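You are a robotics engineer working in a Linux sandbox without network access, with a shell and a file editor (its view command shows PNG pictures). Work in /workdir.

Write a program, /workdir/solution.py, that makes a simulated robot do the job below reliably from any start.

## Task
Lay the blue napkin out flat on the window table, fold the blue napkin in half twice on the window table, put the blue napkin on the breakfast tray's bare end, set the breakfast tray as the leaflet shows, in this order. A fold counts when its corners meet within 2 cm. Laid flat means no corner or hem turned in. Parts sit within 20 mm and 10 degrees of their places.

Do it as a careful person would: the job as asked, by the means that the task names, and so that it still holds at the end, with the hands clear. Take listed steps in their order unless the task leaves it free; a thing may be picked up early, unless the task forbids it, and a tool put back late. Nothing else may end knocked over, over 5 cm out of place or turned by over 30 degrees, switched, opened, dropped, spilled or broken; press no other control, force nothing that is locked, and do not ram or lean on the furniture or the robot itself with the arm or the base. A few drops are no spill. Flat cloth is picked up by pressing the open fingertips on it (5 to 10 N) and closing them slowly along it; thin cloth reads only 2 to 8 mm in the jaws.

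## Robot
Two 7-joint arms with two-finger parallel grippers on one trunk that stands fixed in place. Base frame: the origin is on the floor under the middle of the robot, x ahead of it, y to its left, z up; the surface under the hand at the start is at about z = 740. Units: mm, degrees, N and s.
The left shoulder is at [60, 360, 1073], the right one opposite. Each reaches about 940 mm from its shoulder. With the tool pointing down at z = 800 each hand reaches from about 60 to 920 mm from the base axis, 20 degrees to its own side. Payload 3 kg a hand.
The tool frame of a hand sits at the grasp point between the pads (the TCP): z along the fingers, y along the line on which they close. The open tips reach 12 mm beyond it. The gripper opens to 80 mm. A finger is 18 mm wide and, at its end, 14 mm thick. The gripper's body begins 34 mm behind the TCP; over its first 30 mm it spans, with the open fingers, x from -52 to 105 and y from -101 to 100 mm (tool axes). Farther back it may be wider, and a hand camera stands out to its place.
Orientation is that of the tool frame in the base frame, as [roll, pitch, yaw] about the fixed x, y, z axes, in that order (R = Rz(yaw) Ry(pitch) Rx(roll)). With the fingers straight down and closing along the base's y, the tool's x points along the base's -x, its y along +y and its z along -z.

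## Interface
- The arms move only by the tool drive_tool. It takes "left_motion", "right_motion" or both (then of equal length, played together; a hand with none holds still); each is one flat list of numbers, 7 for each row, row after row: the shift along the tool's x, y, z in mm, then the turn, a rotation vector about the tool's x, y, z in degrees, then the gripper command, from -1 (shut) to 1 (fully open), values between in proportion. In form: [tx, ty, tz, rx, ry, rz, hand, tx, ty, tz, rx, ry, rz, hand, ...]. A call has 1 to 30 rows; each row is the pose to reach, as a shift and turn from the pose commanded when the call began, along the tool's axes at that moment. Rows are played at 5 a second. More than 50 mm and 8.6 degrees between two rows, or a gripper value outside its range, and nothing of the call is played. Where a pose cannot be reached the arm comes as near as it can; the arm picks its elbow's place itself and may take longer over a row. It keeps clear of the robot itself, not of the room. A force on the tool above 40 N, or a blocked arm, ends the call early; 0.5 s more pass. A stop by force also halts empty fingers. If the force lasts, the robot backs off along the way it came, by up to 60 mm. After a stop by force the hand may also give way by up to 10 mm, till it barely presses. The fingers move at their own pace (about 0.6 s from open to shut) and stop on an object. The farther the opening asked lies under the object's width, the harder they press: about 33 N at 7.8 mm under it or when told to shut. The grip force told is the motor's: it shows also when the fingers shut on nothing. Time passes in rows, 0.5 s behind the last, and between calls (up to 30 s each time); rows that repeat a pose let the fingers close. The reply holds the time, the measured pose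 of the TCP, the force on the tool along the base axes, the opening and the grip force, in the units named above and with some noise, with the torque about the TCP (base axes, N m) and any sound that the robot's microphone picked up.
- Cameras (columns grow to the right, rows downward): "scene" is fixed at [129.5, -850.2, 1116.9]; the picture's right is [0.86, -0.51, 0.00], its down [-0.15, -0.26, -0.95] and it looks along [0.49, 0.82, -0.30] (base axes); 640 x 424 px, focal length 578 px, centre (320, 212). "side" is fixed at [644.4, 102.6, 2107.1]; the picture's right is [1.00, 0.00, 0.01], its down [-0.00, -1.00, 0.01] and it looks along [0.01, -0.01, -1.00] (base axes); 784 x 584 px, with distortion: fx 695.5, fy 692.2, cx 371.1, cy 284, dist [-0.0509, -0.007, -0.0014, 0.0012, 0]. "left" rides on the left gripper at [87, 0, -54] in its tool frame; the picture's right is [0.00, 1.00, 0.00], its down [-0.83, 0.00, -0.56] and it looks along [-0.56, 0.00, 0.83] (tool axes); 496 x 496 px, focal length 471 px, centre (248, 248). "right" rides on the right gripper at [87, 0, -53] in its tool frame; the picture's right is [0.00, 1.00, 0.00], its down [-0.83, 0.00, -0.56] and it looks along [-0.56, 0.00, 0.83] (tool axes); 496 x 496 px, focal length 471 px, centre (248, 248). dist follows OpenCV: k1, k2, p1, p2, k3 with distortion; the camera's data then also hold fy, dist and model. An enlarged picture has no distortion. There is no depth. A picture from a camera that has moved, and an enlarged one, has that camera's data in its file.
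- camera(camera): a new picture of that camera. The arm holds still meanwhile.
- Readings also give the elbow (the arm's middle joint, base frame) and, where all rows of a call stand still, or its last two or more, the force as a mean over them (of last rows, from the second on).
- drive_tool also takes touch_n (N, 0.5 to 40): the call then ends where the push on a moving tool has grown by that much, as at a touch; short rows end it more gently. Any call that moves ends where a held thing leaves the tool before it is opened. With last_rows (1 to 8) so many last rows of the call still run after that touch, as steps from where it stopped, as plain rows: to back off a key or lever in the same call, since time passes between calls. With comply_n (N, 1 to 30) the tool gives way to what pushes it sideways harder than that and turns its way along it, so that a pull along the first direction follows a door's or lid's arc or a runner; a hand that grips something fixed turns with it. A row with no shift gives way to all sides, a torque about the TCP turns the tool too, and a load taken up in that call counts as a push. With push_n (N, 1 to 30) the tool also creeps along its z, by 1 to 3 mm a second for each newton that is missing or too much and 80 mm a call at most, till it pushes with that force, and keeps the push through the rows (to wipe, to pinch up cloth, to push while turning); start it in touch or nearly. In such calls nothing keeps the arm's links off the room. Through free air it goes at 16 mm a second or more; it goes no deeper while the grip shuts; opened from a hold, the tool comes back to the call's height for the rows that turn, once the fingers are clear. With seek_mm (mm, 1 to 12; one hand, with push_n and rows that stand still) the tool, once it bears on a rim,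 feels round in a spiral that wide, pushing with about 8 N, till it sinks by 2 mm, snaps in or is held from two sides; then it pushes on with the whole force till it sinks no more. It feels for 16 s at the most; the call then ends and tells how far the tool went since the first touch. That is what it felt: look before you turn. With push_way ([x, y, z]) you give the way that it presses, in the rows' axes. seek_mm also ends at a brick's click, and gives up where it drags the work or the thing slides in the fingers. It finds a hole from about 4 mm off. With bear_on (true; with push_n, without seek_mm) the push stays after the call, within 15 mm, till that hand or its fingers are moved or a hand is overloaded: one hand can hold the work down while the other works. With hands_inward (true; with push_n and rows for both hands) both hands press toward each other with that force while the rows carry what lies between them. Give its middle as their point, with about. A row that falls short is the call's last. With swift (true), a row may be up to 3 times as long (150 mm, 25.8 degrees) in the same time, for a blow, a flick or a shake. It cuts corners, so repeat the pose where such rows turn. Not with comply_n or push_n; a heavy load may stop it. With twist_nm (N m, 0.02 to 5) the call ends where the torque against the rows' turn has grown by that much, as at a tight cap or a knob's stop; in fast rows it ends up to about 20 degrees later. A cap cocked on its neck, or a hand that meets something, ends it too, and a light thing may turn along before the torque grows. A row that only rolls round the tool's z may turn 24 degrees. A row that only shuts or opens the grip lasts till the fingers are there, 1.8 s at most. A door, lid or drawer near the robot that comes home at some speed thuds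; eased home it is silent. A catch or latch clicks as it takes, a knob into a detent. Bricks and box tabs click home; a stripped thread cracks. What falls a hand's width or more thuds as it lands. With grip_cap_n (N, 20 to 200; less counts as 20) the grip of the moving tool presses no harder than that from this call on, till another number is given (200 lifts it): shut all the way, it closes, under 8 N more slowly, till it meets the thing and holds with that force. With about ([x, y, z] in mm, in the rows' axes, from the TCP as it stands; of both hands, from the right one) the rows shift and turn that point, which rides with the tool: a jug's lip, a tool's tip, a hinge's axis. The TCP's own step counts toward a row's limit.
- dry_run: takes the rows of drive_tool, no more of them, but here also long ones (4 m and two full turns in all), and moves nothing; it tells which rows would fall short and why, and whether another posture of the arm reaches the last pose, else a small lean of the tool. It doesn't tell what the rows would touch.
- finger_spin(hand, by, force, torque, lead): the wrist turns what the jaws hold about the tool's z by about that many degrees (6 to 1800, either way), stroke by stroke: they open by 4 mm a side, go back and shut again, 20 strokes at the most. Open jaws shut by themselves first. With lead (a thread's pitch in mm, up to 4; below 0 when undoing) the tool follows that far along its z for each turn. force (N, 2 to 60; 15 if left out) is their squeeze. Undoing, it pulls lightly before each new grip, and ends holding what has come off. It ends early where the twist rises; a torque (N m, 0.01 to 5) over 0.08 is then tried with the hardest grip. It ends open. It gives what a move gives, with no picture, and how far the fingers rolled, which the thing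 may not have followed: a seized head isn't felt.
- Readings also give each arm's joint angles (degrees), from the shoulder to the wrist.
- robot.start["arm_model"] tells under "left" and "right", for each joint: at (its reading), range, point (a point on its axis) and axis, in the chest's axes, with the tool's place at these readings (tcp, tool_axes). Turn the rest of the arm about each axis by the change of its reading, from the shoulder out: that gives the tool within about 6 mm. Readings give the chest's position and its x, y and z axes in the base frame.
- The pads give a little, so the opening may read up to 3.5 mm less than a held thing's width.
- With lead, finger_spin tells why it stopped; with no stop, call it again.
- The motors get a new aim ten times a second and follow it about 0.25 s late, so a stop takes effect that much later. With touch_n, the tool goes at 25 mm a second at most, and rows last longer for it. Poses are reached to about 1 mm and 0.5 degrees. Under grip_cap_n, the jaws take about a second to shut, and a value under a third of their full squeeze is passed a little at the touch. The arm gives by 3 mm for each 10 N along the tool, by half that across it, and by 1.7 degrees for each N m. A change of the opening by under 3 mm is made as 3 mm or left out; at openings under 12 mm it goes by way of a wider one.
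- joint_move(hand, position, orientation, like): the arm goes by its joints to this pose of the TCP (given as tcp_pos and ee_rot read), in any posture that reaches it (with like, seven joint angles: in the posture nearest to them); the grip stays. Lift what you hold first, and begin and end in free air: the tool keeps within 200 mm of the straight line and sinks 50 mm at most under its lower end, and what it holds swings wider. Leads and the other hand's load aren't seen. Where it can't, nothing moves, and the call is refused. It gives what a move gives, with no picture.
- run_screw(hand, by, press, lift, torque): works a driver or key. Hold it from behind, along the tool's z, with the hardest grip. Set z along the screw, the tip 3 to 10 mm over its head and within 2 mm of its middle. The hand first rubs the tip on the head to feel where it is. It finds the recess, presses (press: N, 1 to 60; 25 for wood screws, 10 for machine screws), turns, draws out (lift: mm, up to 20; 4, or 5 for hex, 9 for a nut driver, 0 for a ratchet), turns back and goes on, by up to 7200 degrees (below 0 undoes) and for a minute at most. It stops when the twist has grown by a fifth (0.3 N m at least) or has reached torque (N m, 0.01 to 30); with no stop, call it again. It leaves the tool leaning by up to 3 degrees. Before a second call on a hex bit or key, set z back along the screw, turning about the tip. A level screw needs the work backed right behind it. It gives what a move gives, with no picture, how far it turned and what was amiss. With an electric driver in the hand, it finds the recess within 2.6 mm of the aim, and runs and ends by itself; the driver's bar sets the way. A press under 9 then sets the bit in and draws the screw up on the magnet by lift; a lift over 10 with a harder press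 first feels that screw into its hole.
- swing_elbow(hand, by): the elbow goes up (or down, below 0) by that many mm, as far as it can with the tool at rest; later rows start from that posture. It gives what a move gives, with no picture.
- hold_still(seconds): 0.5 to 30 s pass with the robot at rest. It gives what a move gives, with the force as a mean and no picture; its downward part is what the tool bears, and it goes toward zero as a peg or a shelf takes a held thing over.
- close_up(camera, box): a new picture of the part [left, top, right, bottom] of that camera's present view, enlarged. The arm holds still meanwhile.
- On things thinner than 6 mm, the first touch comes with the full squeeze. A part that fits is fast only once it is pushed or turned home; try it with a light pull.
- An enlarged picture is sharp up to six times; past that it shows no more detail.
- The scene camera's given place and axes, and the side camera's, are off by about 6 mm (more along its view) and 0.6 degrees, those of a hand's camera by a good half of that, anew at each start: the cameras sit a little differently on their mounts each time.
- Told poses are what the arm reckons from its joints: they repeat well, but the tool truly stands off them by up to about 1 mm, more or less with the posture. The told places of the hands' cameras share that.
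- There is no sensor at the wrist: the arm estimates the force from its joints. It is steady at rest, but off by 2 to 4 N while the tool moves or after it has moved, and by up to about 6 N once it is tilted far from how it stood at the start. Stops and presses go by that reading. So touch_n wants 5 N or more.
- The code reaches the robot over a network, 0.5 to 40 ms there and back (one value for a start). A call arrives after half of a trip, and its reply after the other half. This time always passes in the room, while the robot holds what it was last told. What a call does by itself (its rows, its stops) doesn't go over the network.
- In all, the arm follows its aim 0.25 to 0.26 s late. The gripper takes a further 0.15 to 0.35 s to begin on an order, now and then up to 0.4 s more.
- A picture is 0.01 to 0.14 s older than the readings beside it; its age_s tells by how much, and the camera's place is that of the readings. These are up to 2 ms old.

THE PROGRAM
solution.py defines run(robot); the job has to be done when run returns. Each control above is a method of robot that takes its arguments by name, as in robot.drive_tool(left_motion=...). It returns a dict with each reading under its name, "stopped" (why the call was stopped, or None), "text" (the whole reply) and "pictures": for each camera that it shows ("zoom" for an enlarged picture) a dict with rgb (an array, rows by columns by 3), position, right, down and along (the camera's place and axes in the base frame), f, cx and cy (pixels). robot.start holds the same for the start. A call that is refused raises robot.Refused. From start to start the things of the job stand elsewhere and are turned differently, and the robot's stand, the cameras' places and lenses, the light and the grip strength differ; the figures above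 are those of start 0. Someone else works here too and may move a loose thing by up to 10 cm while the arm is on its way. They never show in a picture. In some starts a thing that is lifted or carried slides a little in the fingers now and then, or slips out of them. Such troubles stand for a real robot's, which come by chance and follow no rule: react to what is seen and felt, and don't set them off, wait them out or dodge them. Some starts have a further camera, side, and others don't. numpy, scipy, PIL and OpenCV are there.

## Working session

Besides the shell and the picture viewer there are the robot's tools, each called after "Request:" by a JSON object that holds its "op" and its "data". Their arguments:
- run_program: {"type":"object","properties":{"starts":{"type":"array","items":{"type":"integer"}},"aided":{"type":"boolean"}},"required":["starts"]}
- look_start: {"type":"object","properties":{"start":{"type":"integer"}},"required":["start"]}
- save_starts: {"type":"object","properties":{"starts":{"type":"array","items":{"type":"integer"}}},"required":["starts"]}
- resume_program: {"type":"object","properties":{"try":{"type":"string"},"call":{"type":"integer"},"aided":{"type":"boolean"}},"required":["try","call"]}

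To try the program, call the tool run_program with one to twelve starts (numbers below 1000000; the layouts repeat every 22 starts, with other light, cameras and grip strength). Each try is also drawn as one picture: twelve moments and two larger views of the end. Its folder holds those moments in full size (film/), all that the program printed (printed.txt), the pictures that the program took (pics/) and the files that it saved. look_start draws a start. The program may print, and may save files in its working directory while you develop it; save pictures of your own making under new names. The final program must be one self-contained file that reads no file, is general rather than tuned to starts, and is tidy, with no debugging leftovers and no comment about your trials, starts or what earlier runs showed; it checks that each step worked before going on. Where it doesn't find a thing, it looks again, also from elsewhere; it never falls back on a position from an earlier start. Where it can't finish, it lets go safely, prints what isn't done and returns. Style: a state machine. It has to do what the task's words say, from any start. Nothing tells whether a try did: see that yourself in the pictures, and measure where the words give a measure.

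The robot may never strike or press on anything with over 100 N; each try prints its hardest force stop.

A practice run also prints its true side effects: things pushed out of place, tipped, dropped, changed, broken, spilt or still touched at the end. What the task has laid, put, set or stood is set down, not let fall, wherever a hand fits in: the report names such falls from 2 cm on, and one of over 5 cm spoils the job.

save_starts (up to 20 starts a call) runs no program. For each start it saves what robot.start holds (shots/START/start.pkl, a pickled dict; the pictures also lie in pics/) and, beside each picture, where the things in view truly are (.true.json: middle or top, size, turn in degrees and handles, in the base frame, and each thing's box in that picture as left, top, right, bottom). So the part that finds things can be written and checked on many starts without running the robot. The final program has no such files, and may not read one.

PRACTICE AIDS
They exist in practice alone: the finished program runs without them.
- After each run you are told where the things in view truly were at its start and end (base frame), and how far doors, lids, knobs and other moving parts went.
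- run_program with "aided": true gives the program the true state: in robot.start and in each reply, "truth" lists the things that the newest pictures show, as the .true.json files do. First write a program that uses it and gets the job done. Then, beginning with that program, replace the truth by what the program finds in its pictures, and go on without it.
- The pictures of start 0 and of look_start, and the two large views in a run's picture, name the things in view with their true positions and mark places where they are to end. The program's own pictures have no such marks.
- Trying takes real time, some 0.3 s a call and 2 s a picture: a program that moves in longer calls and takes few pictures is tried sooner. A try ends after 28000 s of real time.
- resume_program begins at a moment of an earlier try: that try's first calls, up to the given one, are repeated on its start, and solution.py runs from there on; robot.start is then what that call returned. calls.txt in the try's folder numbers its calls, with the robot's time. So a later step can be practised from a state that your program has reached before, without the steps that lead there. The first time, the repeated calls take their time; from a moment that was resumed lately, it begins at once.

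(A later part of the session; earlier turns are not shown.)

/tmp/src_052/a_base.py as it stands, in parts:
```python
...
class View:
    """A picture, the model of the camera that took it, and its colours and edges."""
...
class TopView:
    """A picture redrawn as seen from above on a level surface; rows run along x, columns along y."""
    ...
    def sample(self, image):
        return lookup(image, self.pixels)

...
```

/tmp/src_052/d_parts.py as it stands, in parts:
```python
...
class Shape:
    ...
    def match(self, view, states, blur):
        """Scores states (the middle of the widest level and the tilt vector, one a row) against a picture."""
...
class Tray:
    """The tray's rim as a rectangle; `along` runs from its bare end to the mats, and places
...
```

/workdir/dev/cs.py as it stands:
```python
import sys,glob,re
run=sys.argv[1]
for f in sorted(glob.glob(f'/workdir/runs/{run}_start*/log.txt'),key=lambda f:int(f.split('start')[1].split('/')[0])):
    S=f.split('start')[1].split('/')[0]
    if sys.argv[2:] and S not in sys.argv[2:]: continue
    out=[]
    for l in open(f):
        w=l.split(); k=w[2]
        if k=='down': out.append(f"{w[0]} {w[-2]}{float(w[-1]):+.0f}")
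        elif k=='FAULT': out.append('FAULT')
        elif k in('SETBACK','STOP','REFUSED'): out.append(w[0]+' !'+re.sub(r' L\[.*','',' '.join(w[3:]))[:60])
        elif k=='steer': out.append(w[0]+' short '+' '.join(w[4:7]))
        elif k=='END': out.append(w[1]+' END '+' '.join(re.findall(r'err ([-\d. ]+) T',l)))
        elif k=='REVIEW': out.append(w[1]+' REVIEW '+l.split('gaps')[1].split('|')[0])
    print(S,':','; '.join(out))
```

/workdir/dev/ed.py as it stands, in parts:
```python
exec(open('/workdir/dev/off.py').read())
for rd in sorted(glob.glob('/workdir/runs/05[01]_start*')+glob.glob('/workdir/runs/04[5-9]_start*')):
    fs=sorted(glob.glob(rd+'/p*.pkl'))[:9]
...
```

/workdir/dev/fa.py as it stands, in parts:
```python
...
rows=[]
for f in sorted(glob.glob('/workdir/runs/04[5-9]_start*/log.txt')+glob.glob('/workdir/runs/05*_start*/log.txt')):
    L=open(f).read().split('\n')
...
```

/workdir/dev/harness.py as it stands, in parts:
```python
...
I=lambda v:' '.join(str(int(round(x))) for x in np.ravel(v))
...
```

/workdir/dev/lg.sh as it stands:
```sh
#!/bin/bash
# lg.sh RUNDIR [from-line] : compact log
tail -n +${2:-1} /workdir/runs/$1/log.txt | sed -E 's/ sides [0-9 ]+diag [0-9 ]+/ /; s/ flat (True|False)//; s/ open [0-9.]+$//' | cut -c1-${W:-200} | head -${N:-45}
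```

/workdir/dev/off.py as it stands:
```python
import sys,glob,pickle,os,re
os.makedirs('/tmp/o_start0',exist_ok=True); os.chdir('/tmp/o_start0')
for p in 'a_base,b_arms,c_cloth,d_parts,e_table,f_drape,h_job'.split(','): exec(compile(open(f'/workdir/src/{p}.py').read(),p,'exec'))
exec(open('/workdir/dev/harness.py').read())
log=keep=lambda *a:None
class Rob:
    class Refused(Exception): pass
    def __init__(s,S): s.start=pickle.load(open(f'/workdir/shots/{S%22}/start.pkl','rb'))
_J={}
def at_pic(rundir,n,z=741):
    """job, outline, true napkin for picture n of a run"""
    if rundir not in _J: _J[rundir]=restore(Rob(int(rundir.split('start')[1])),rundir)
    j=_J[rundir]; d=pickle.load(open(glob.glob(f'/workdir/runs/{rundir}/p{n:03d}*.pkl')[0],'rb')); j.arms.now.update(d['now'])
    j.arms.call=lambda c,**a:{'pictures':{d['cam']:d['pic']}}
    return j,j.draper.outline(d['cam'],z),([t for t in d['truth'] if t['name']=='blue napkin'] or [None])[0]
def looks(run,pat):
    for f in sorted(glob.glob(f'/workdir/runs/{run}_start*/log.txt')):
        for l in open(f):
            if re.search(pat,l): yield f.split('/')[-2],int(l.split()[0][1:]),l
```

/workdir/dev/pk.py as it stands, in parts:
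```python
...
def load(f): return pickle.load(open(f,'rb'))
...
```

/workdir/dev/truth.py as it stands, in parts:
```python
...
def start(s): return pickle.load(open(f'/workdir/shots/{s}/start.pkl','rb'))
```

Request:
{"op": "run_program", "data": {"starts": [13,15,21,7,82,85,70,67], "aided": true}}

```text
start 13: the program ran to its end; ended at 998 s after 662 calls; force stops 287, the hardest at 84 N; side effects: none; picture: runs/053_start13/film.png
truly, at the start (base frame, mm): blue napkin middle [748.0, 146.0, 760.0], its own corners [[712.0, 177.0, 741.0], [801.0, 240.0, 742.0], [715.0, 94.0, 754.0], [677.0, 50.0, 750.0]], 20% lying open; window table top [925.0, 150.0, 740.0], turned -90.0 degrees; breakfast tray's bare end top [673.0, 475.0, 747.0], turned -90.0 degrees; coffee bowl middle [765.0, -125.0, 782.0], turned -90.0 degrees; egg cup middle [781.0, -317.0, 761.0], turned 28.0 degrees; butter pot middle [560.0, -155.0, 760.0], turned -169.0 degrees; boiled egg middle [715.0, -220.0, 780.0], turned -90.0 degrees; butter pot lid middle [648.0, -133.0, 767.0], turned -157.0 degrees; crockery board middle [710.0, -160.0, 751.0], turned -90.0 degrees; breakfast tray middle [745.0, 475.0, 750.0], turned -90.0 degrees
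truly, at the end (base frame, mm): blue napkin middle [723.0, 150.0, 742.0], its own corners [[566.0, -13.0, 753.0], [850.0, 48.0, 745.0], [886.0, 312.0, 748.0], [556.0, 312.0, 741.0]], 97% lying open; window table top [925.0, 150.0, 740.0], turned -90.0 degrees; breakfast tray's bare end top [673.0, 475.0, 747.0], turned -90.0 degrees; coffee bowl middle [765.0, -125.0, 782.0], turned -90.0 degrees; egg cup middle [781.0, -317.0, 761.0], turned 28.0 degrees; butter pot middle [560.0, -155.0, 760.0], turned -169.0 degrees; boiled egg middle [715.0, -220.0, 780.0], turned -90.0 degrees; butter pot lid middle [648.0, -133.0, 767.0], turned -157.0 degrees; crockery board middle [710.0, -160.0, 751.0], turned -90.0 degrees
truly, parts that move: brown carton back bottom flap turns from 90 (shut) to 0 (open) degrees: 0 at the start, 0 to 0 on the way, 0 at the end; brown carton left bottom flap turns from 90 (shut) to 0 (open) degrees: 0 at the start, 0 to 0 on the way, 0 at the end; brown carton front bottom flap turns from 90 (shut) to 0 (open) degrees: 0 at the start, 0 to 0 on the way, 0 at the end; brown carton back wall turns from 90 (shut) to 0 (open) degrees: 178 at the start, 178 to 178 on the way, 178 at the end; brown carton left wall turns from 90 (shut) to 0 (open) degrees: 2 at the start, 2 to 2 on the way, 2 at the end; brown carton right bottom flap turns from 90 (shut) to 0 (open) degrees: -0 at the start, -0 to -0 on the way, -0 at the end
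fold_once: a hand has met something at the table's edge
take_corner: a hand has not come down on the napkin
draw_out: the napkin is not in sight
draw_out: the napkin is not in sight
draw_out: the napkin is not in sight
draw_out: the napkin is not in sight
draw_out: the napkin is not in sight
draw_out: the napkin is not in sight
fold_once: a hand has met something at the table's edge
take_corner: a hand has not come down on the napkin
take_corner: a hand has not come down on the napkin
take_corner: a hand has not come down on the napkin
take_corner: a hand has not come down on the napkin
take_corner: a hand has not come down on the napkin
take_corner: a hand has not come down on the napkin
take_corner: a hand has not come down on the napkin
take_corner: a hand has not come down on the napkin
take_corner: a hand has not come down on the napkin
take_corner: a hand has not come down on the napkin
take_corner: a hand has not come down on the napkin
inspect_napkin: the napkin is not in sight
inspect_napkin: the napkin is not in sight
take_side: no place on the napkin's rim can be pinched

start 15: the program ran to its end; ended at 627 s after 343 calls; force stops 0; side effects: none; picture: runs/053_start15/film.png
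truly, at the start (base frame, mm): blue napkin middle [788.0, 131.0, 760.0], its own corners [[804.0, 164.0, 741.0], [862.0, 207.0, 746.0], [741.0, 88.0, 757.0], [693.0, 63.0, 757.0]], 20% lying open; window table top [925.0, 150.0, 740.0], turned -90.0 degrees; breakfast tray's bare end top [673.0, 475.0, 747.0], turned -90.0 degrees; coffee bowl middle [765.0, -125.0, 782.0], turned -90.0 degrees; egg cup middle [872.0, -201.0, 761.0], turned 88.0 degrees; butter pot middle [742.0, -315.0, 760.0], turned -137.0 degrees; boiled egg middle [715.0, -220.0, 780.0], turned -90.0 degrees; butter pot lid middle [626.0, -173.0, 767.0], turned -179.0 degrees; crockery board middle [710.0, -160.0, 751.0], turned -90.0 degrees; breakfast tray middle [745.0, 475.0, 750.0], turned -90.0 degrees
truly, at the end (base frame, mm): blue napkin middle [673.0, 473.0, 750.0], its own corners [[598.0, 389.0, 748.0], [597.0, 389.0, 751.0], [593.0, 393.0, 751.0], [593.0, 393.0, 752.0]], 26% lying open; window table top [925.0, 150.0, 740.0], turned -90.0 degrees; breakfast tray's bare end top [673.0, 475.0, 747.0], turned -90.0 degrees; coffee bowl middle [859.0, 526.0, 777.0], turned 2.0 degrees; egg cup middle [887.0, 405.0, 768.0], turned 117.0 degrees; butter pot middle [810.0, 408.0, 767.0], turned -134.0 degrees; boiled egg middle [887.0, 405.0, 793.0], turned -63.0 degrees; butter pot lid middle [810.0, 408.0, 795.0], turned 180.0 degrees; breakfast tray middle [745.0, 475.0, 750.0], turned -90.0 degrees; crockery board middle [710.0, -160.0, 751.0], turned -90.0 degrees

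start 21: the program ran to its end; ended at 646 s after 345 calls; force stops 0; side effects: none; picture: runs/053_start21/film.png
truly, at the start (base frame, mm): blue napkin middle [741.0, 91.0, 758.0], its own corners [[763.0, 126.0, 741.0], [825.0, 158.0, 746.0], [693.0, 47.0, 755.0], [644.0, 24.0, 745.0]], 20% lying open; window table top [925.0, 100.0, 740.0], turned -90.0 degrees; breakfast tray's bare end top [673.0, 425.0, 747.0], turned -90.0 degrees; coffee bowl middle [765.0, -175.0, 782.0], turned -90.0 degrees; egg cup middle [806.0, -349.0, 761.0], turned -108.0 degrees; butter pot middle [546.0, -129.0, 760.0], turned 178.0 degrees; boiled egg middle [715.0, -270.0, 780.0], turned -90.0 degrees; butter pot lid middle [614.0, -237.0, 767.0], turned -34.0 degrees; crockery board middle [710.0, -210.0, 751.0], turned -90.0 degrees; breakfast tray middle [745.0, 425.0, 750.0], turned -90.0 degrees
truly, at the end (base frame, mm): blue napkin middle [671.0, 424.0, 749.0], its own corners [[592.0, 341.0, 748.0], [586.0, 355.0, 755.0], [585.0, 353.0, 753.0], [590.0, 342.0, 748.0]], 27% lying open; window table top [925.0, 100.0, 740.0], turned -90.0 degrees; breakfast tray's bare end top [673.0, 425.0, 747.0], turned -90.0 degrees; coffee bowl middle [853.0, 481.0, 777.0], turned -90.0 degrees; egg cup middle [882.0, 358.0, 768.0], turned -48.0 degrees; butter pot middle [807.0, 358.0, 767.0], turned 179.0 degrees; boiled egg middle [882.0, 358.0, 794.0], turned -102.0 degrees; butter pot lid middle [807.0, 357.0, 795.0], turned -26.0 degrees; breakfast tray middle [745.0, 425.0, 750.0], turned -90.0 degrees; crockery board middle [710.0, -210.0, 751.0], turned -90.0 degrees

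start 7: the program ran to its end; ended at 949 s after 496 calls; force stops 0; side effects: none; picture: runs/053_start7/film.png
truly, at the start (base frame, mm): blue napkin middle [719.0, 51.0, 758.0], its own corners [[718.0, 83.0, 741.0], [783.0, 136.0, 746.0], [671.0, -26.0, 741.0], [620.0, -3.0, 748.0]], 21% lying open; window table top [925.0, 50.0, 740.0], turned -90.0 degrees; breakfast tray's bare end top [673.0, 375.0, 747.0], turned -90.0 degrees; coffee bowl middle [772.0, -230.0, 782.0], turned -83.0 degrees; egg cup middle [847.0, -376.0, 761.0], turned -125.0 degrees; butter pot middle [565.0, -222.0, 766.0], turned 66.0 degrees; boiled egg middle [772.0, -331.0, 779.0], turned -5.0 degrees; butter pot lid middle [631.0, -315.0, 767.0], turned -88.0 degrees; breakfast tray middle [745.0, 375.0, 750.0], turned -90.0 degrees; crockery board middle [707.0, -267.0, 751.0], turned -88.0 degrees
truly, at the end (base frame, mm): blue napkin middle [666.0, 376.0, 750.0], its own corners [[586.0, 296.0, 755.0], [585.0, 297.0, 752.0], [590.0, 294.0, 748.0], [585.0, 300.0, 755.0]], 25% lying open; window table top [925.0, 50.0, 740.0], turned -90.0 degrees; breakfast tray's bare end top [673.0, 375.0, 747.0], turned -90.0 degrees; coffee bowl middle [852.0, 422.0, 777.0], turned -83.0 degrees; egg cup middle [882.0, 303.0, 768.0], turned -65.0 degrees; butter pot middle [806.0, 305.0, 767.0], turned 155.0 degrees; boiled egg middle [882.0, 303.0, 793.0], turned 25.0 degrees; butter pot lid middle [806.0, 305.0, 795.0], turned -88.0 degrees; breakfast tray middle [745.0, 375.0, 750.0], turned -90.0 degrees; crockery board middle [707.0, -267.0, 751.0], turned -88.0 degrees
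lay_toward: the napkin has slipped out
move_napkin: the jaws have not got the hem flat

start 82: the program ran to its end; ended at 999 s after 589 calls; force stops 161, the hardest at 64 N; side effects: none; picture: runs/053_start82/film.png
truly, at the start (base frame, mm): blue napkin middle [752.0, 150.0, 760.0], its own corners [[763.0, 183.0, 741.0], [830.0, 225.0, 742.0], [713.0, 99.0, 755.0], [647.0, 91.0, 752.0]], 21% lying open; window table top [925.0, 150.0, 740.0], turned -90.0 degrees; breakfast tray's bare end top [673.0, 475.0, 747.0], turned -90.0 degrees; coffee bowl middle [771.0, -129.0, 782.0], turned -90.0 degrees; egg cup middle [597.0, -281.0, 767.0], turned 108.0 degrees; butter pot middle [590.0, -30.0, 760.0], turned 33.0 degrees; boiled egg middle [720.0, -224.0, 780.0], turned -90.0 degrees; butter pot lid middle [629.0, -188.0, 767.0], turned -145.0 degrees; crockery board middle [715.0, -164.0, 751.0], turned -90.0 degrees
truly, at the end (base frame, mm): blue napkin middle [688.0, 175.0, 741.0], its own corners [[859.0, 11.0, 741.0], [849.0, 339.0, 751.0], [517.0, 335.0, 743.0], [526.0, 11.0, 741.0]], 97% lying open; window table top [925.0, 150.0, 740.0], turned -90.0 degrees; breakfast tray's bare end top [673.0, 475.0, 747.0], turned -90.0 degrees; coffee bowl middle [771.0, -129.0, 782.0], turned -90.0 degrees; egg cup middle [597.0, -281.0, 767.0], turned 108.0 degrees; butter pot middle [590.0, -30.0, 760.0], turned 33.0 degrees; boiled egg middle [720.0, -224.0, 780.0], turned -90.0 degrees; butter pot lid middle [629.0, -188.0, 767.0], turned -145.0 degrees; crockery board middle [715.0, -164.0, 751.0], turned -90.0 degrees; brown carton back bottom flap middle [784.0, 5.0, 521.0], turned to 0.0 degrees (shut 90.0, open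 0.0); brown carton right bottom flap middle [788.0, -25.0, 514.0], turned to -0.0 degrees (shut 90.0, open 0.0); brown carton front bottom flap middle [784.0, 155.0, 512.0], turned to 0.0 degrees (shut 90.0, open 0.0); brown carton left bottom flap middle [788.0, 185.0, 518.0], turned to 0.0 degrees (shut 90.0, open 0.0); breakfast tray middle [745.0, 475.0, 750.0], turned -90.0 degrees
truly, parts that move: brown carton back bottom flap turns from 90 (shut) to 0 (open) degrees: 0 at the start, 0 to 0 on the way, 0 at the end; brown carton left bottom flap turns from 90 (shut) to 0 (open) degrees: 0 at the start, 0 to 0 on the way, 0 at the end; brown carton front bottom flap turns from 90 (shut) to 0 (open) degrees: 0 at the start, 0 to 0 on the way, 0 at the end; brown carton left wall turns from 90 (shut) to 0 (open) degrees: 2 at the start, 2 to 2 on the way, 2 at the end; brown carton right bottom flap turns from 90 (shut) to 0 (open) degrees: -0 at the start, -0 to -0 on the way, -0 at the end
take_corner: the pinch has missed the napkin
take_corner: the pinch has missed the napkin
take_neighbour: no place on the napkin's rim can be pinched
take_corner: the pinch has missed the napkin
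fold_once: a hand has met something at the table's edge
inspect_napkin: the napkin is not in sight
inspect_napkin: the napkin is not in sight
inspect_napkin: the napkin is not in sight
inspect_napkin: the napkin is not in sight
inspect_napkin: the napkin is not in sight
inspect_napkin: the napkin is not in sight
take_neighbour: no place on the napkin's rim can be pinched
take_side: no place on the napkin's rim can be pinched
take_neighbour: no place on the napkin's rim can be pinched
fold_once: a hand has met something at the table's edge
inspect_napkin: the napkin is not in sight
inspect_napkin: the napkin is not in sight
inspect_napkin: the napkin is not in sight
inspect_napkin: the napkin is not in sight

start 85: the program ran to its end; ended at 1346 s after 739 calls; force stops 0; side effects: none; picture: runs/053_start85/film.png
truly, at the start (base frame, mm): blue napkin middle [749.0, 33.0, 759.0], its own corners [[738.0, 65.0, 741.0], [835.0, 109.0, 744.0], [734.0, -38.0, 741.0], [662.0, -30.0, 741.0]], 21% lying open; window table top [925.0, 50.0, 740.0], turned -90.0 degrees; breakfast tray's bare end top [673.0, 375.0, 747.0], turned -90.0 degrees; coffee bowl middle [765.0, -225.0, 782.0], turned -90.0 degrees; egg cup middle [552.0, -258.0, 761.0], turned -81.0 degrees; butter pot middle [592.0, -128.0, 760.0], turned 71.0 degrees; boiled egg middle [762.0, -334.0, 779.0], turned 167.0 degrees; butter pot lid middle [632.0, -305.0, 767.0], turned -90.0 degrees; breakfast tray middle [745.0, 375.0, 750.0], turned -90.0 degrees; crockery board middle [710.0, -260.0, 751.0], turned -90.0 degrees
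truly, at the end (base frame, mm): blue napkin middle [671.0, 375.0, 750.0], its own corners [[587.0, 294.0, 752.0], [591.0, 299.0, 758.0], [597.0, 292.0, 748.0], [589.0, 297.0, 748.0]], 27% lying open; window table top [925.0, 50.0, 740.0], turned -90.0 degrees; breakfast tray's bare end top [673.0, 375.0, 747.0], turned -90.0 degrees; coffee bowl middle [847.0, 424.0, 777.0], turned -89.0 degrees; egg cup middle [877.0, 304.0, 768.0], turned -52.0 degrees; butter pot middle [801.0, 307.0, 767.0], turned 71.0 degrees; boiled egg middle [877.0, 305.0, 793.0], turned -21.0 degrees; butter pot lid middle [801.0, 307.0, 795.0], turned -83.0 degrees; breakfast tray middle [745.0, 375.0, 750.0], turned -90.0 degrees; crockery board middle [710.0, -260.0, 751.0], turned -90.0 degrees
move_napkin: the jaws have not got the hem flat
set_part: the egg is not seen the same way twice
set_part: the egg is not seen the same way twice
set_part: there is no room to grasp the egg
set_part: the egg is not where it was
set_part: the part has slipped out

start 70: the program ran to its end; ended at 581 s after 318 calls; force stops 0; side effects: none; picture: runs/053_start70/film.png
truly, at the start (base frame, mm): blue napkin middle [776.0, 142.0, 758.0], its own corners [[773.0, 172.0, 741.0], [819.0, 248.0, 751.0], [734.0, 66.0, 741.0], [690.0, 76.0, 746.0]], 20% lying open; window table top [925.0, 150.0, 740.0], turned -90.0 degrees; breakfast tray's bare end top [673.0, 475.0, 747.0], turned -90.0 degrees; coffee bowl middle [778.0, -135.0, 782.0], turned -87.0 degrees; egg cup middle [732.0, -297.0, 761.0], turned 7.0 degrees; butter pot middle [588.0, -52.0, 760.0], turned -170.0 degrees; boiled egg middle [734.0, -233.0, 780.0], turned -87.0 degrees; butter pot lid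 middle [677.0, -149.0, 767.0], turned 56.0 degrees; crockery board middle [725.0, -173.0, 751.0], turned -87.0 degrees
truly, at the end (base frame, mm): blue napkin middle [667.0, 472.0, 749.0], its own corners [[593.0, 388.0, 748.0], [583.0, 395.0, 754.0], [582.0, 395.0, 752.0], [590.0, 388.0, 752.0]], 26% lying open; window table top [925.0, 150.0, 740.0], turned -90.0 degrees; breakfast tray's bare end top [673.0, 475.0, 747.0], turned -90.0 degrees; coffee bowl middle [851.0, 529.0, 777.0], turned -91.0 degrees; egg cup middle [883.0, 405.0, 768.0], turned 67.0 degrees; butter pot middle [807.0, 408.0, 767.0], turned -170.0 degrees; boiled egg middle [883.0, 405.0, 793.0], turned -54.0 degrees; butter pot lid middle [807.0, 408.0, 795.0], turned 56.0 degrees; breakfast tray middle [745.0, 475.0, 750.0], turned -90.0 degrees

start 67: the program ran to its end; ended at 946 s after 515 calls; force stops 72, the hardest at 64 N; side effects: none; picture: runs/053_start67/film.png
truly, at the start (base frame, mm): blue napkin middle [705.0, 59.0, 760.0], its own corners [[712.0, 94.0, 741.0], [781.0, 141.0, 746.0], [658.0, 7.0, 751.0], [604.0, 1.0, 752.0]], 21% lying open; window table top [925.0, 50.0, 740.0], turned -90.0 degrees; breakfast tray's bare end top [673.0, 375.0, 747.0], turned -90.0 degrees; coffee bowl middle [765.0, -225.0, 782.0], turned -90.0 degrees; egg cup middle [561.0, -219.0, 761.0], turned 165.0 degrees; butter pot middle [663.0, -400.0, 760.0], turned -74.0 degrees; boiled egg middle [715.0, -320.0, 780.0], turned -90.0 degrees; butter pot lid middle [632.0, -305.0, 767.0], turned -90.0 degrees; crockery board middle [710.0, -260.0, 751.0], turned -90.0 degrees; breakfast tray middle [745.0, 375.0, 750.0], turned -90.0 degrees
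truly, at the end (base frame, mm): blue napkin middle [725.0, 56.0, 742.0], its own corners [[878.0, -70.0, 741.0], [570.0, -107.0, 752.0], [562.0, 226.0, 741.0], [888.0, 203.0, 754.0]], 95% lying open; window table top [925.0, 50.0, 740.0], turned -90.0 degrees; breakfast tray's bare end top [673.0, 375.0, 747.0], turned -90.0 degrees; coffee bowl middle [765.0, -225.0, 782.0], turned -90.0 degrees; egg cup middle [561.0, -219.0, 761.0], turned 165.0 degrees; butter pot middle [663.0, -400.0, 760.0], turned -74.0 degrees; boiled egg middle [715.0, -320.0, 780.0], turned -90.0 degrees; butter pot lid middle [632.0, -305.0, 767.0], turned -90.0 degrees; crockery board middle [710.0, -260.0, 751.0], turned -90.0 degrees
truly, parts that move: brown carton back bottom flap turns from 90 (shut) to 0 (open) degrees: 0 at the start, 0 to 0 on the way, 0 at the end; brown carton left bottom flap turns from 90 (shut) to 0 (open) degrees: 0 at the start, 0 to 0 on the way, 0 at the end; brown carton front bottom flap turns from 90 (shut) to 0 (open) degrees: 0 at the start, 0 to 0 on the way, 0 at the end; brown carton right bottom flap turns from 90 (shut) to 0 (open) degrees: -0 at the start, -0 to -0 on the way, -0 at the end; brown carton back wall turns from 90 (shut) to 0 (open) degrees: 178 at the start, 178 to 178 on the way, 178 at the end; brown carton left wall turns from 90 (shut) to 0 (open) degrees: 2 at the start, 2 to 2 on the way, 2 at the end
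take_neighbour: no place on the napkin's rim can be pinched
fold_once: a hand has met something at the table's edge
take_corner: a hand has not come down on the napkin
take_corner: a hand has not come down on the napkin
draw_out: the napkin is not in sight
```

```bash
cd /workdir; grep -H " edge " runs/053_start*/log.txt | grep -v SETBACK | awk '{printf "%s %s %s; ", substr($1,10,8), $3,$4}'; echo; for s in 13 82 67; do n=$(grep -n "met something at the table" runs/053_start$s/log.txt | head -1 | cut -d: -f1); N=14 W=260 dev/lg.sh 053_start$s $((n-6)); echo; done
```

```text
start13/ edge 530.0; start13/ edge 528.0; start13/ edge 549.0; start13/ survey edge; start15/ edge 532.0; start15/ edge 530.0; start15/ edge 525.0; start15/ survey edge; start21/ edge 530.0; start21/ edge 528.0; start21/ edge 525.0; start21/ survey edge; start67/ edge 527.0; start67/ edge 526.0; start67/ edge 547.0; start67/ survey edge; start7/l edge 530.0; start7/l edge 528.0; start7/l edge 523.0; start7/l survey edge; start70/ edge 528.0; start70/ edge 527.0; start70/ edge 524.0; start70/ survey edge; start82/ edge 531.0; start82/ edge 529.0; start82/ edge 548.0; start82/ survey edge; start85/ edge 526.0; start85/ edge 525.0; start85/ edge 524.0; start85/ survey edge; 
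#79 149s stroked L[580 322 754|-92] w0.0 fz5 R[573 20 753|89] w0.0 fz15 | 553 6 740, 568 344 741, 895 320 741, 868 1 757
#83 155s LOOK 0 size 328 330 span 336 337 cuts 5 2 2 2 dent 6 c 721 164 a-2 gaps 316 321 330 331 453 464 | 552 7 742, 565 338 742, 895 320 741, 868 1 757
#83 155s shove ['615 278 755 -62 0 0', '607 58 755 88 0 0']
#87 163s shoved L[578 270 754|-60] w0.0 fz7 R[578 50 754|90] w0.0 fz8 | 524 -2 742, 526 328 741, 860 322 741, 847 3 757
#94 178s   STOP stopped in row 4 (left hand): the force on the tool passed its limit at 52 N (the readings are from after the stop); the commanded pose is now the measured one L[528 309 736|-74] w47.4 fz-17 R[531 9 735|90] w47.3 fz-16
#95 179s   STOP stopped in row 3 (right hand): the force on the tool passed its limit at 40 N (the readings are from after the stop); the commanded pose is now the measured one L[518 310 736|-74] w46.6 fz-14 R[526 7 738|89] w57.8 fz-0
#95 179s SETBACK a hand has met something at the table's edge L[518 310 736|-74] w46.6 fz-14 R[526 7 738|89] w57.8 fz-0
#96 180s   STOP stopped in row 2 (left hand): the force on the tool passed its limit at 47 N (the readings are from after the stop); the commanded pose is now the measured one L[518 310 737|-74] w48.3 fz-20 R[526 7 735|90] w47.4 fz-16
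#97 181s   STOP stopped (right hand): the force on the tool passed its limit at 46 N (the readings are from after the stop); the commanded pose is now the measured one L[519 310 741|-74] w55.4 fz-9 R[526 6 734|87] w45.2 fz-15
#98 182s   STOP stopped (left hand): the force on the tool passed its limit at 44 N (the readings are from after the stop); the commanded pose is now the measured one L[520 311 742|-72] w57.0 fz-16 R[528 7 738|87] w53.7 fz-3
#99 183s   STOP stopped in row 2 (left hand): the force on the tool passed its limit at 40 N (the readings are from after the stop); the commanded pose is now the measured one L[521 312 753|-72] w80.1 fz-9 R[527 7 742|87] w79.7 fz-2
#100 184s   STOP stopped in row 2 (right hand): the force on the tool passed its limit at 40 N (the readings are from after the stop); the commanded pose is now the measured one L[521 312 753|-72] w80.1 fz-4 R[528 7 752|87] w80.1 fz-5
#101 185s   STOP stopped in row 2 (left hand): the force on the tool passed its limit at 41 N (the readings are from after the stop); the commanded pose is now the measured one L[521 312 753|-72] w80.1 fz-8 R[528 7 752|87] w80.1 fz-6
#102 186s   STOP stopped in row 2 (right hand): the force on the tool passed its limit at 51 N (the readings are from after the stop); the commanded pose is now the measured one L[521 312 753|-72] w80.1 fz-8 R[528 7 752|87] w80.1 fz-9

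#145 288s stroked L[580 326 754|-90] w0.0 fz6 R[581 26 754|90] w0.0 fz16 | 895 338 741, 889 17 741, 562 16 741, 568 349 753
#149 294s LOOK 0 size 328 326 span 335 339 cuts 4 4 4 -1 dent 6 c 726 174 a0 gaps 321 328 329 329 461 463 | 895 338 741, 889 17 741, 561 17 742, 567 346 758
#149 294s shove ['616 284 755 -60 0 0', '616 64 755 90 0 -4']
#153 302s shoved L[578 282 753|-60] w0.0 fz8 R[576 62 754|90] w0.0 fz8 | 859 338 741, 853 14 741, 520 17 742, 529 345 758
#160 317s   STOP stopped in row 4 (left hand): the force on the tool passed its limit at 50 N (the readings are from after the stop); the commanded pose is now the measured one L[527 320 735|-74] w47.6 fz-19 R[530 24 735|90] w46.8 fz-17
#161 318s   STOP stopped in row 3 (right hand): the force on the tool passed its limit at 40 N (the readings are from after the stop); the commanded pose is now the measured one L[519 320 735|-74] w45.2 fz-4 R[526 23 737|90] w56.0 fz-3
#161 318s SETBACK a hand has met something at the table's edge L[519 320 735|-74] w45.2 fz-4 R[526 23 737|90] w56.0 fz-3
#162 319s   STOP stopped in row 2 (left hand): the force on the tool passed its limit at 43 N (the readings are from after the stop); the commanded pose is now the measured one L[520 320 736|-75] w47.6 fz-18 R[526 22 735|90] w46.0 fz-14
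#163 320s   STOP stopped (right hand): the force on the tool passed its limit at 47 N (the readings are from after the stop); the commanded pose is now the measured one L[520 320 739|-74] w54.0 fz-8 R[526 22 735|87] w46.4 fz-15
#164 321s   STOP stopped (left hand): the force on the tool passed its limit at 46 N (the readings are from after the stop); the commanded pose is now the measured one L[521 320 740|-72] w55.2 fz-13 R[527 22 737|87] w52.0 fz-5
#165 322s   STOP stopped in row 2 (left hand): the force on the tool passed its limit at 40 N (the readings are from after the stop); the commanded pose is now the measured one L[522 321 752|-72] w80.0 fz-8 R[529 22 749|87] w80.0 fz-1
#166 323s   STOP stopped in row 3 (right hand): the force on the tool passed its limit at 49 N (the readings are from after the stop); the commanded pose is now the measured one L[522 321 752|-72] w80.0 fz-5 R[526 20 751|88] w80.0 fz-9
#167 324s   STOP stopped in row 2 (left hand): the force on the tool passed its limit at 55 N (the readings are from after the stop); the commanded pose is now the measured one L[522 320 752|-73] w80.0 fz-8 R[526 21 751|88] w80.0 fz-8
#168 325s   STOP stopped in row 2 (right hand): the force on the tool passed its limit at 58 N (the readings are from after the stop); the commanded pose is now the measured one L[522 320 752|-72] w80.0 fz-4 R[526 21 751|88] w80.0 fz-10

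#98 182s slid L[840 177 754|-50] w0.0 fz7 R[810 -62 755|-10] w0.0 fz6 | 568 -109 748, 893 -100 741, 889 221 747, 562 211 741
#101 186s LOOK 0 size 327 323 span 341 332 cuts 5 6 0 8 dent 9 c 724 54 a2 gaps 319 320 325 327 453 460 | 568 -109 748, 893 -100 741, 889 220 747, 562 210 741
#101 186s shove ['612 161 755 -58 0 0', '618 -59 755 92 0 0']
#105 195s shoved L[576 165 753|-60] w0.0 fz9 R[577 -53 753|90] w0.0 fz9 | 525 -102 748, 854 -106 741, 856 219 748, 529 218 741
#112 210s   STOP stopped in row 4 (left hand): the force on the tool passed its limit at 52 N (the readings are from after the stop); the commanded pose is now the measured one L[530 204 739|-90] w54.3 fz-9 R[528 -90 736|90] w47.6 fz-13
#113 211s   STOP stopped in row 3 (left hand): the force on the tool passed its limit at 40 N (the readings are from after the stop); the commanded pose is now the measured one L[521 204 735|-90] w46.5 fz-8 R[517 -92 735|89] w45.0 fz-6
#113 211s SETBACK a hand has met something at the table's edge L[521 204 735|-90] w46.5 fz-8 R[517 -92 735|89] w45.0 fz-6
#114 212s   STOP stopped in row 2 (left hand): the force on the tool passed its limit at 44 N (the readings are from after the stop); the commanded pose is now the measured one L[522 204 736|-90] w48.6 fz-19 R[518 -92 737|90] w47.6 fz-16
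#115 213s   STOP stopped (right hand): the force on the tool passed its limit at 46 N (the readings are from after the stop); the commanded pose is now the measured one L[523 203 741|-90] w59.0 fz-1 R[518 -91 736|89] w46.0 fz-15
#116 214s   STOP stopped (left hand): the force on the tool passed its limit at 41 N (the readings are from after the stop); the commanded pose is now the measured one L[524 210 743|-87] w61.6 fz-12 R[519 -91 740|90] w54.1 fz-3
#117 215s   STOP stopped in row 2 (right hand): the force on the tool passed its limit at 45 N (the readings are from after the stop); the commanded pose is now the measured one L[524 209 752|-87] w80.1 fz-8 R[519 -91 745|89] w80.1 fz2
#118 216s   STOP stopped in row 2 (right hand): the force on the tool passed its limit at 43 N (the readings are from after the stop); the commanded pose is now the measured one L[524 209 752|-87] w80.1 fz-9 R[521 -91 752|89] w80.1 fz-0
#119 217s   STOP stopped in row 2 (left hand): the force on the tool passed its limit at 49 N (the readings are from after the stop); the commanded pose is now the measured one L[524 209 752|-87] w80.1 fz-8 R[519 -91 749|89] w73.3 fz-0
#120 218s   STOP stopped in row 2 (right hand): the force on the tool passed its limit at 40 N (the readings are from after the stop); the commanded pose is now the measured one L[524 209 752|-88] w80.1 fz-7 R[520 -92 752|89] w80.1 fz-6
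```

```bash
cd /workdir; cat > dev/ed2.py <<'E'
exec(open('/workdir/dev/off.py').read())
ims=[]
for rd in sorted(glob.glob('/workdir/runs/053_start*')):
    L=[l for l in open(rd+'/log.txt') if re.match(r'#\d+ \d+s edge',l)]
    n=int(L[-1].split()[0][1:]); e=float(L[-2].split()[3])
    d=pickle.load(open(glob.glob(f'{rd}/p{n:03d}*.pkl')[0],'rb'))
    ax=Rotation.from_euler('xyz',d['now']['left_ee_rot'],degrees=True).as_matrix(); v=View(d['pic'],ax@d['mount']['left'])
    y=d['now']['left_tcp_pos'][1]-90
    top=TopView(v,(e-35,y-30),(e+35,y+150),TABLE)
    light=np.median(top.sample(v.channels[...,0]),1); i=int(515-top.low[0])
    print(rd[-7:],L[-1].split()[3],I(10*light[i:i+40:2]))
    ims.append(cv2.resize(v.rgb[...,::-1],(300,300),interpolation=cv2.INTER_AREA))
cv2.imwrite('/workdir/view/a.png',np.vstack([np.hstack(ims[:4]),np.hstack(ims[4:])]))
E
python dev/ed2.py
```

```text
start13 549.0 43 43 43 44 43 45 45 46 46 45 46 46 46 47 47 47 47 49 49 50
start15 525.0 43 43 43 43 43 45 45 46 46 46 46 46 46 47 47 48 47 48 49 50
start21 525.0 44 44 44 44 44 47 47 48 48 48 48 48 48 49 49 49 49 50 51 51
start67 547.0 44 44 44 43 46 46 46 47 47 46 47 47 47 48 48 48 49 50 51 51
_start7 523.0 45 45 46 44 47 47 48 47 47 47 48 48 49 49 49 49 51 51 52 52
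start70 524.0 44 44 44 43 46 47 48 48 48 48 48 48 48 49 49 49 48 51 51 51
start82 548.0 47 47 47 45 47 47 47 48 48 48 49 49 50 50 50 51 51 52 53 53
start85 524.0 44 44 44 43 45 45 46 46 46 47 47 48 48 49 49 48 50 51 51 51
```

View /workdir/view/a.png

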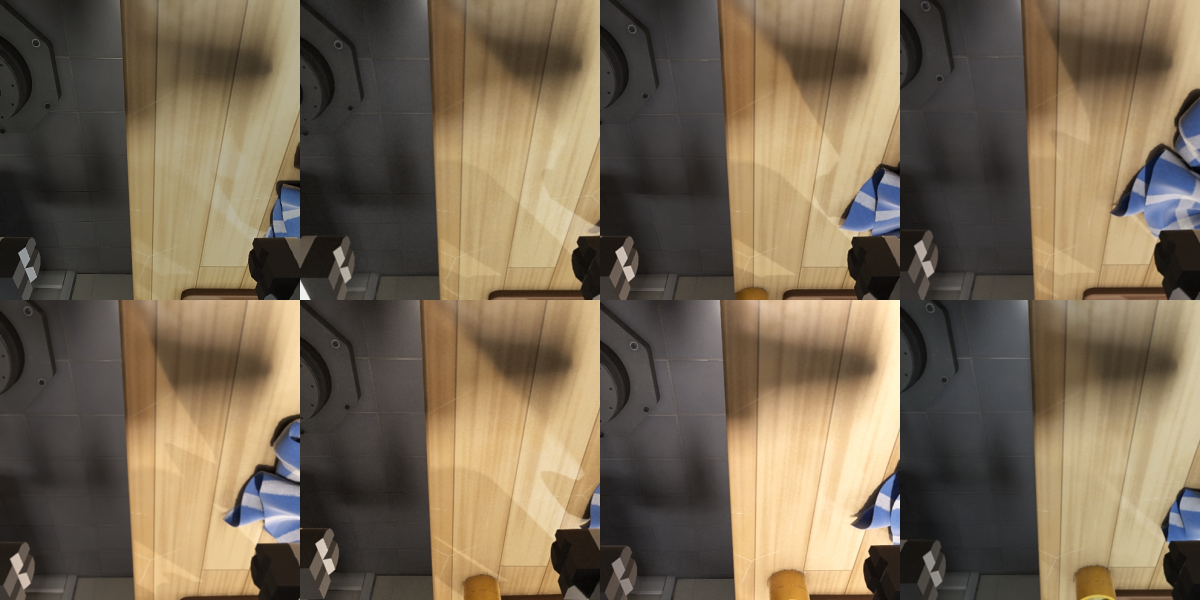

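```bash
cd /workdir; sed -i "s|    print(rd\[-7:\],L\[-1\].split()\[3\],I(10\*light\[i:i+40:2\]))|    top=TopView(v,(480,y-30),(530,y+150),TABLE); light=np.median(top.sample(v.channels[...,0]),1); g=ndimage.gaussian_filter1d(light,2,order=1); print(rd[-7:],480+np.argmax(g),I(v.origin),I(10*light[::2]),I(10*top.seen.mean(1)[::6]))|" dev/ed2.py; python dev/ed2.py
```

```text
start13 524 543 333 964 41 41 40 40 40 40 40 40 41 41 41 42 42 42 42 43 43 43 43 43 43 42 45 45 46 10 10 10 10 10 10 10 10 10
start15 525 538 328 961 41 40 40 40 40 41 41 41 41 42 42 42 43 43 43 43 43 43 43 43 43 43 43 45 45 10 10 10 10 10 10 10 10 10
start21 524 544 282 964 41 42 42 42 42 41 41 42 42 42 43 43 43 43 43 44 44 44 44 44 44 43 46 47 48 10 10 10 10 10 10 10 10 10
start67 523 540 223 962 42 41 41 41 42 42 42 42 43 43 43 43 43 44 44 44 44 44 44 44 44 44 46 46 47 10 10 10 10 10 10 10 10 10
_start7 523 542 230 961 42 43 43 43 43 43 43 43 43 44 44 44 44 44 45 45 45 45 45 45 43 46 47 47 48 10 10 10 10 10 10 10 10 10
start70 523 541 328 965 42 42 42 42 42 41 42 42 42 43 43 43 43 44 44 44 44 44 44 44 44 44 47 47 48 10 10 10 10 10 10 10 10 10
start82 524 540 325 957 44 44 44 44 44 44 44 45 45 46 46 46 46 47 47 47 47 47 47 47 45 46 47 47 48 10 10 10 10 10 10 10 10 10
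start85 523 534 228 960 42 42 42 42 42 43 43 43 43 43 44 44 44 44 44 44 44 44 44 44 42 44 45 46 46 10 10 10 10 10 10 10 10 10
```

```bash
cd /workdir; cat > dev/ed3.py <<'E'
exec(open('/workdir/dev/off.py').read())
def edge(v,low,high,z):
    top=TopView(v,low,high,z)
    wood=np.median(top.sample(v.channels[...,1:].sum(2)),1)
    rise=ndimage.gaussian_filter1d(wood,2,order=1)*ndimage.minimum_filter1d(top.seen.mean(1).round(),17)
    k=np.argmax(rise); r2=rise.copy(); r2[max(0,k-8):k+9]=0
    return f"{top.xy[k,0,0]:.0f}({rise[k]:.2f}/{r2.max():.2f})"
def view(d):
    ax=Rotation.from_euler('xyz',d['now']['left_ee_rot'],degrees=True).as_matrix(); return View(d['pic'],ax@d['mount']['left'])
for rd in sorted(glob.glob('/workdir/runs/053_start*')):
    L=[l for l in open(rd+'/log.txt') if re.match(r'#\d+ \d+s edge',l)]; out=[]
    for i,l in enumerate(L):
        d=pickle.load(open(glob.glob(f'{rd}/p{int(l.split()[0][1:]):03d}*.pkl')[0],'rb')); v=view(d)
        if i<len(L)-1: t=Tray(v); out.append(edge(v,(380,t.low[1]-100),(t.low[0]-8,t.high[1]),TABLE-30))
        else: y=d['now']['left_tcp_pos'][1]-90; out.append(edge(v,(495,y-30),(555,y+150),TABLE))
    print(rd[-7:],*out)
out=[]
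for S in range(40):
    st=pickle.load(open(f'/workdir/shots/{S}/start.pkl','rb')); v=View(st['pictures']['left']); y=st['left_tcp_pos'][1]
    out.append(edge(v,(470,y-100),(552,y+100),TABLE-15))
print(*out)
out=[]
for rd in sorted(glob.glob('/workdir/runs/05[01]_start*')+glob.glob('/workdir/runs/04[5-9]_start*')):
    fs=sorted(glob.glob(rd+'/p*.pkl'))[:9]; ds=[pickle.load(open(f,'rb')) for f in fs]; ks=[i for i,d in enumerate(ds) if d['cam']=='right']
    if len(ks)<3 or int(os.path.basename(fs[0])[1:4])>3: continue
    v=view(ds[ks[2]-1]); t=Tray(v); out.append(edge(v,(380,t.low[1]-100),(t.low[0]-8,t.high[1]),TABLE-30))
print(*out)
E
python dev/ed3.py; python dev/sum.py 053 15 21 7 85 70; python dev/cs.py 053 85 | cut -c1-1500
```

```text
start13 522(0.08/0.01) 524(0.04/0.01) 521(0.15/0.00)
start15 526(0.07/0.01) 526(0.03/0.02) 522(0.16/0.00)
start21 521(0.08/0.01) 521(0.06/0.02) 521(0.17/0.00)
start67 521(0.07/0.02) 522(0.04/0.01) 519(0.17/0.01)
_start7 522(0.07/0.02) 520(0.04/0.02) 519(0.16/0.01)
start70 523(0.06/0.02) 524(0.03/0.02) 520(0.16/0.00)
start82 525(0.06/0.02) 526(0.03/0.02) 519(0.15/0.00)
start85 519(0.07/0.02) 522(0.03/0.02) 519(0.17/0.01)
470(0.00/0.00) 470(0.00/0.00) 519(0.04/0.00) 514(0.05/0.02) 516(0.05/0.02) 470(0.00/0.00) 470(0.00/0.00) 470(0.00/0.00) 470(0.00/0.00) 521(0.04/0.01) 470(0.00/0.00) 525(0.03/0.01) 470(0.00/0.00) 525(0.04/0.00) 523(0.04/0.00) 523(0.05/0.00) 512(0.05/0.03) 515(0.07/0.02) 470(0.00/0.00) 470(0.00/0.00) 470(0.00/0.00) 470(0.00/0.00) 523(0.04/0.01) 470(0.00/0.00) 470(0.00/0.00) 523(0.04/0.02) 520(0.04/0.00) 547(0.02/0.00) 521(0.03/0.00) 533(0.02/0.00) 549(0.01/0.00) 516(0.05/0.02) 516(0.06/0.01) 522(0.04/0.01) 518(0.04/0.01) 517(0.05/0.01) 519(0.05/0.01) 516(0.04/0.02) 549(0.01/0.00) 502(0.05/0.02)
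521(0.04/0.02) 526(0.04/0.02) 517(0.04/0.02) 521(0.04/0.01) 521(0.05/0.01) 521(0.04/0.02) 521(0.07/0.01) 521(0.06/0.02) 522(0.04/0.01) 521(0.04/0.02) 519(0.06/0.02) 524(0.03/0.02) 521(0.04/0.02) 520(0.05/0.02) 521(0.06/0.01) 523(0.03/0.02) 519(0.06/0.01) 521(0.04/0.02) 520(0.05/0.02) 526(0.03/0.02) 519(0.05/0.02) 521(0.05/0.01) 523(0.03/0.02) 520(0.06/0.02) 524(0.03/0.02) 525(0.03/0.02) 524(0.05/0.01) 520(0.05/0.02) 526(0.04/0.02) 519(0.04/0.02) 519(0.05/0.01) 520(0.04/0.02) 522(0.04/0.02) 523(0.03/0.02) 521(0.06/0.02) 521(0.04/0.02) 524(0.03/0.02)
7 |#15 20s L.21 d399/89/208 side208 open.7 SB: has slipped out |#48 92s L.34 d293/65/107 |#64 122s L.31 d370/90/178 side178 open.44 taut222 toward.73 |#101 197s L.67 220,-176 taut186 away.62 |#116 228s L.65 245,-179 228,-2 d332/74/95 |#132 265s L.33 d381/99/167 side167 open.49 taut218 toward.78 |#169 341s L.72 slid.9 |#178 361s L.91[9,4,3,14] 282,-177 263,0 taut232 toward.83 |#192 389s L.79 slid.98 |#199 402s L.98[3,2,6,4]FLAT |#225 459s F1g3,6(161x330/167x337) |#257 518s F1g2,5(330x156/334x161) |#282 574s F2g9(162x156/165x161) |#301 610s F2g7(156x157/159x159) SB:the jaws have not got the hem flat |#320 645s F2g8(136x156/137x158) |#327 658s F2g7(156x156/159x158) |#349 701s FTg9(170x156/173x159) |#357 712s FTg10(170x157/173x159)
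15 |#15 19s L.2 d254/103/103 |#31 50s L.24 d286/87/153 |#47 85s L.27 d382/97/163 side163 open.54 taut249 toward.84 |#83 158s L.78 slid.98 |#90 172s L.98[2,4,2,4]FLAT |#115 226s F1g6,6(163x331/169x342) |#147 283s F1g5,5(333x162/344x167) |#172 340s F2g9(170x166/173x171) |#191 378s F2g6(166x166/169x168) |#213 422s FTg8(163x169/166x175)
21 |#15 18s L.2 d364/73/105 side105 open.42 taut223 toward.8 |#52 94s L.76 slid.92 |#61 116s L.93[28,-1,4,-2] stroke |#70 133s L.93[21,1,4,-3] stroke |#79 149s L.94[19,2,4,-2] 322,-179 304,1 taut234 toward.89 |#93 179s L.82 slid.98 |#102 203s L.97[3,5,3,3]FLAT |#127 259s F1g4,8(162x330/170x342) |#159 317s F1g2,6(333x162/339x167) |#184 375s F2g16(169x165/172x170) |#203 410s F2g15(164x166/169x169) |#225 455s FTg17(162x173/166x178)
70 |#15 17s L.2 d302/93/150 |#31 55s L.28 d379/102/156 side156 open.64 taut252 toward.92 |#67 128s L.85 slid.97 |#74 140s L.97[4,1,0,43] stroke |#83 156s L.99[3,1,3,0]FLAT |#108 209s F1g3,8(162x333/170x341) |#140 266s F1g4,7(331x162/335x167) |#165 324s F2g12(164x166/170x169) |#184 358s F2g12(163x166/166x168) |#206 401s FTg14(162x170/165x174)
85 |#15 17s L.21 d380/79/101 side101 open.44 miss taut249 toward.85 |#61 110s L.79 slid.98 |#68 123s L.98[7,4,4,1]FLAT |#97 184s F1g4,12(163x330/167x336) |#129 242s F1g5,10(332x157/337x162) |#154 300s F2g12(163x158/166x165) |#174 337s F2g13(156x157/159x159) |#196 380s FTg31(172x154/187x165) d332/88/110 |#212 412s L.32 d338/90/153 |#228 442s L.36 d392/107/164 side164 open.48 taut232 toward.69 |#265 512s L.64 206,-180 taut183 away.68 |#280 539s L.7 258,7 taut225 toward.66 |#294 567s L.62 slid.77 |#302 585s L.77 274,2 229,-178 taut238 toward.68 |#317 616s L.63 slid.77 |#328 643s L.77 270,3 223,-179 d383/104/193 side193 open.63 taut268 toward.86 |#366 721s L.79 slid.97 |#375 740s L.97[3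,6,6,36] stroke |#384 756s L.96[1,8,8,1]FLAT |#413 817s F1g4,8(161x331/166x337) |#445 874s F1g4,7(332x156/337x161) |#470 931s F2g11(161x156/164x161) |#489 966s F2g13(155x156/159x157) SB:the jaws have not got the hem flat |#508 1005s F2g14(135x156/137x158) |#515 1017s F2g13(156x156/159x158) |#537 1060s FTg13(167x156/174x159) SB:the egg is not seen the same way t SB:the egg is not seen the same way t SB:there is no room to grasp the egg SB:the egg is not where it was SB:the part has slipped out
85 : #506 !the jaws have not got the hem flat; #549 short 0 -1 -6; #551 bowl-0; #560 short 0 0 -7; #562 bowl+0; #576 short -2 1 -4; #578 cup+1; #594 !the egg is not seen the same way twice; #608 !the egg is not seen the same way twice; #622 short -1 0 -5; #624 egg-2; #631 !there is no room to grasp the egg; #639 !the egg is not where it was; #669 egg+4; #685 pot-1; #701 lid+2; #710 !stopped in row 6 (left hand): the held thing left the tool; ; #712 !the part has slipped out; #731 lid-1; 1346s REVIEW  5 9 9 10 11 14 
```

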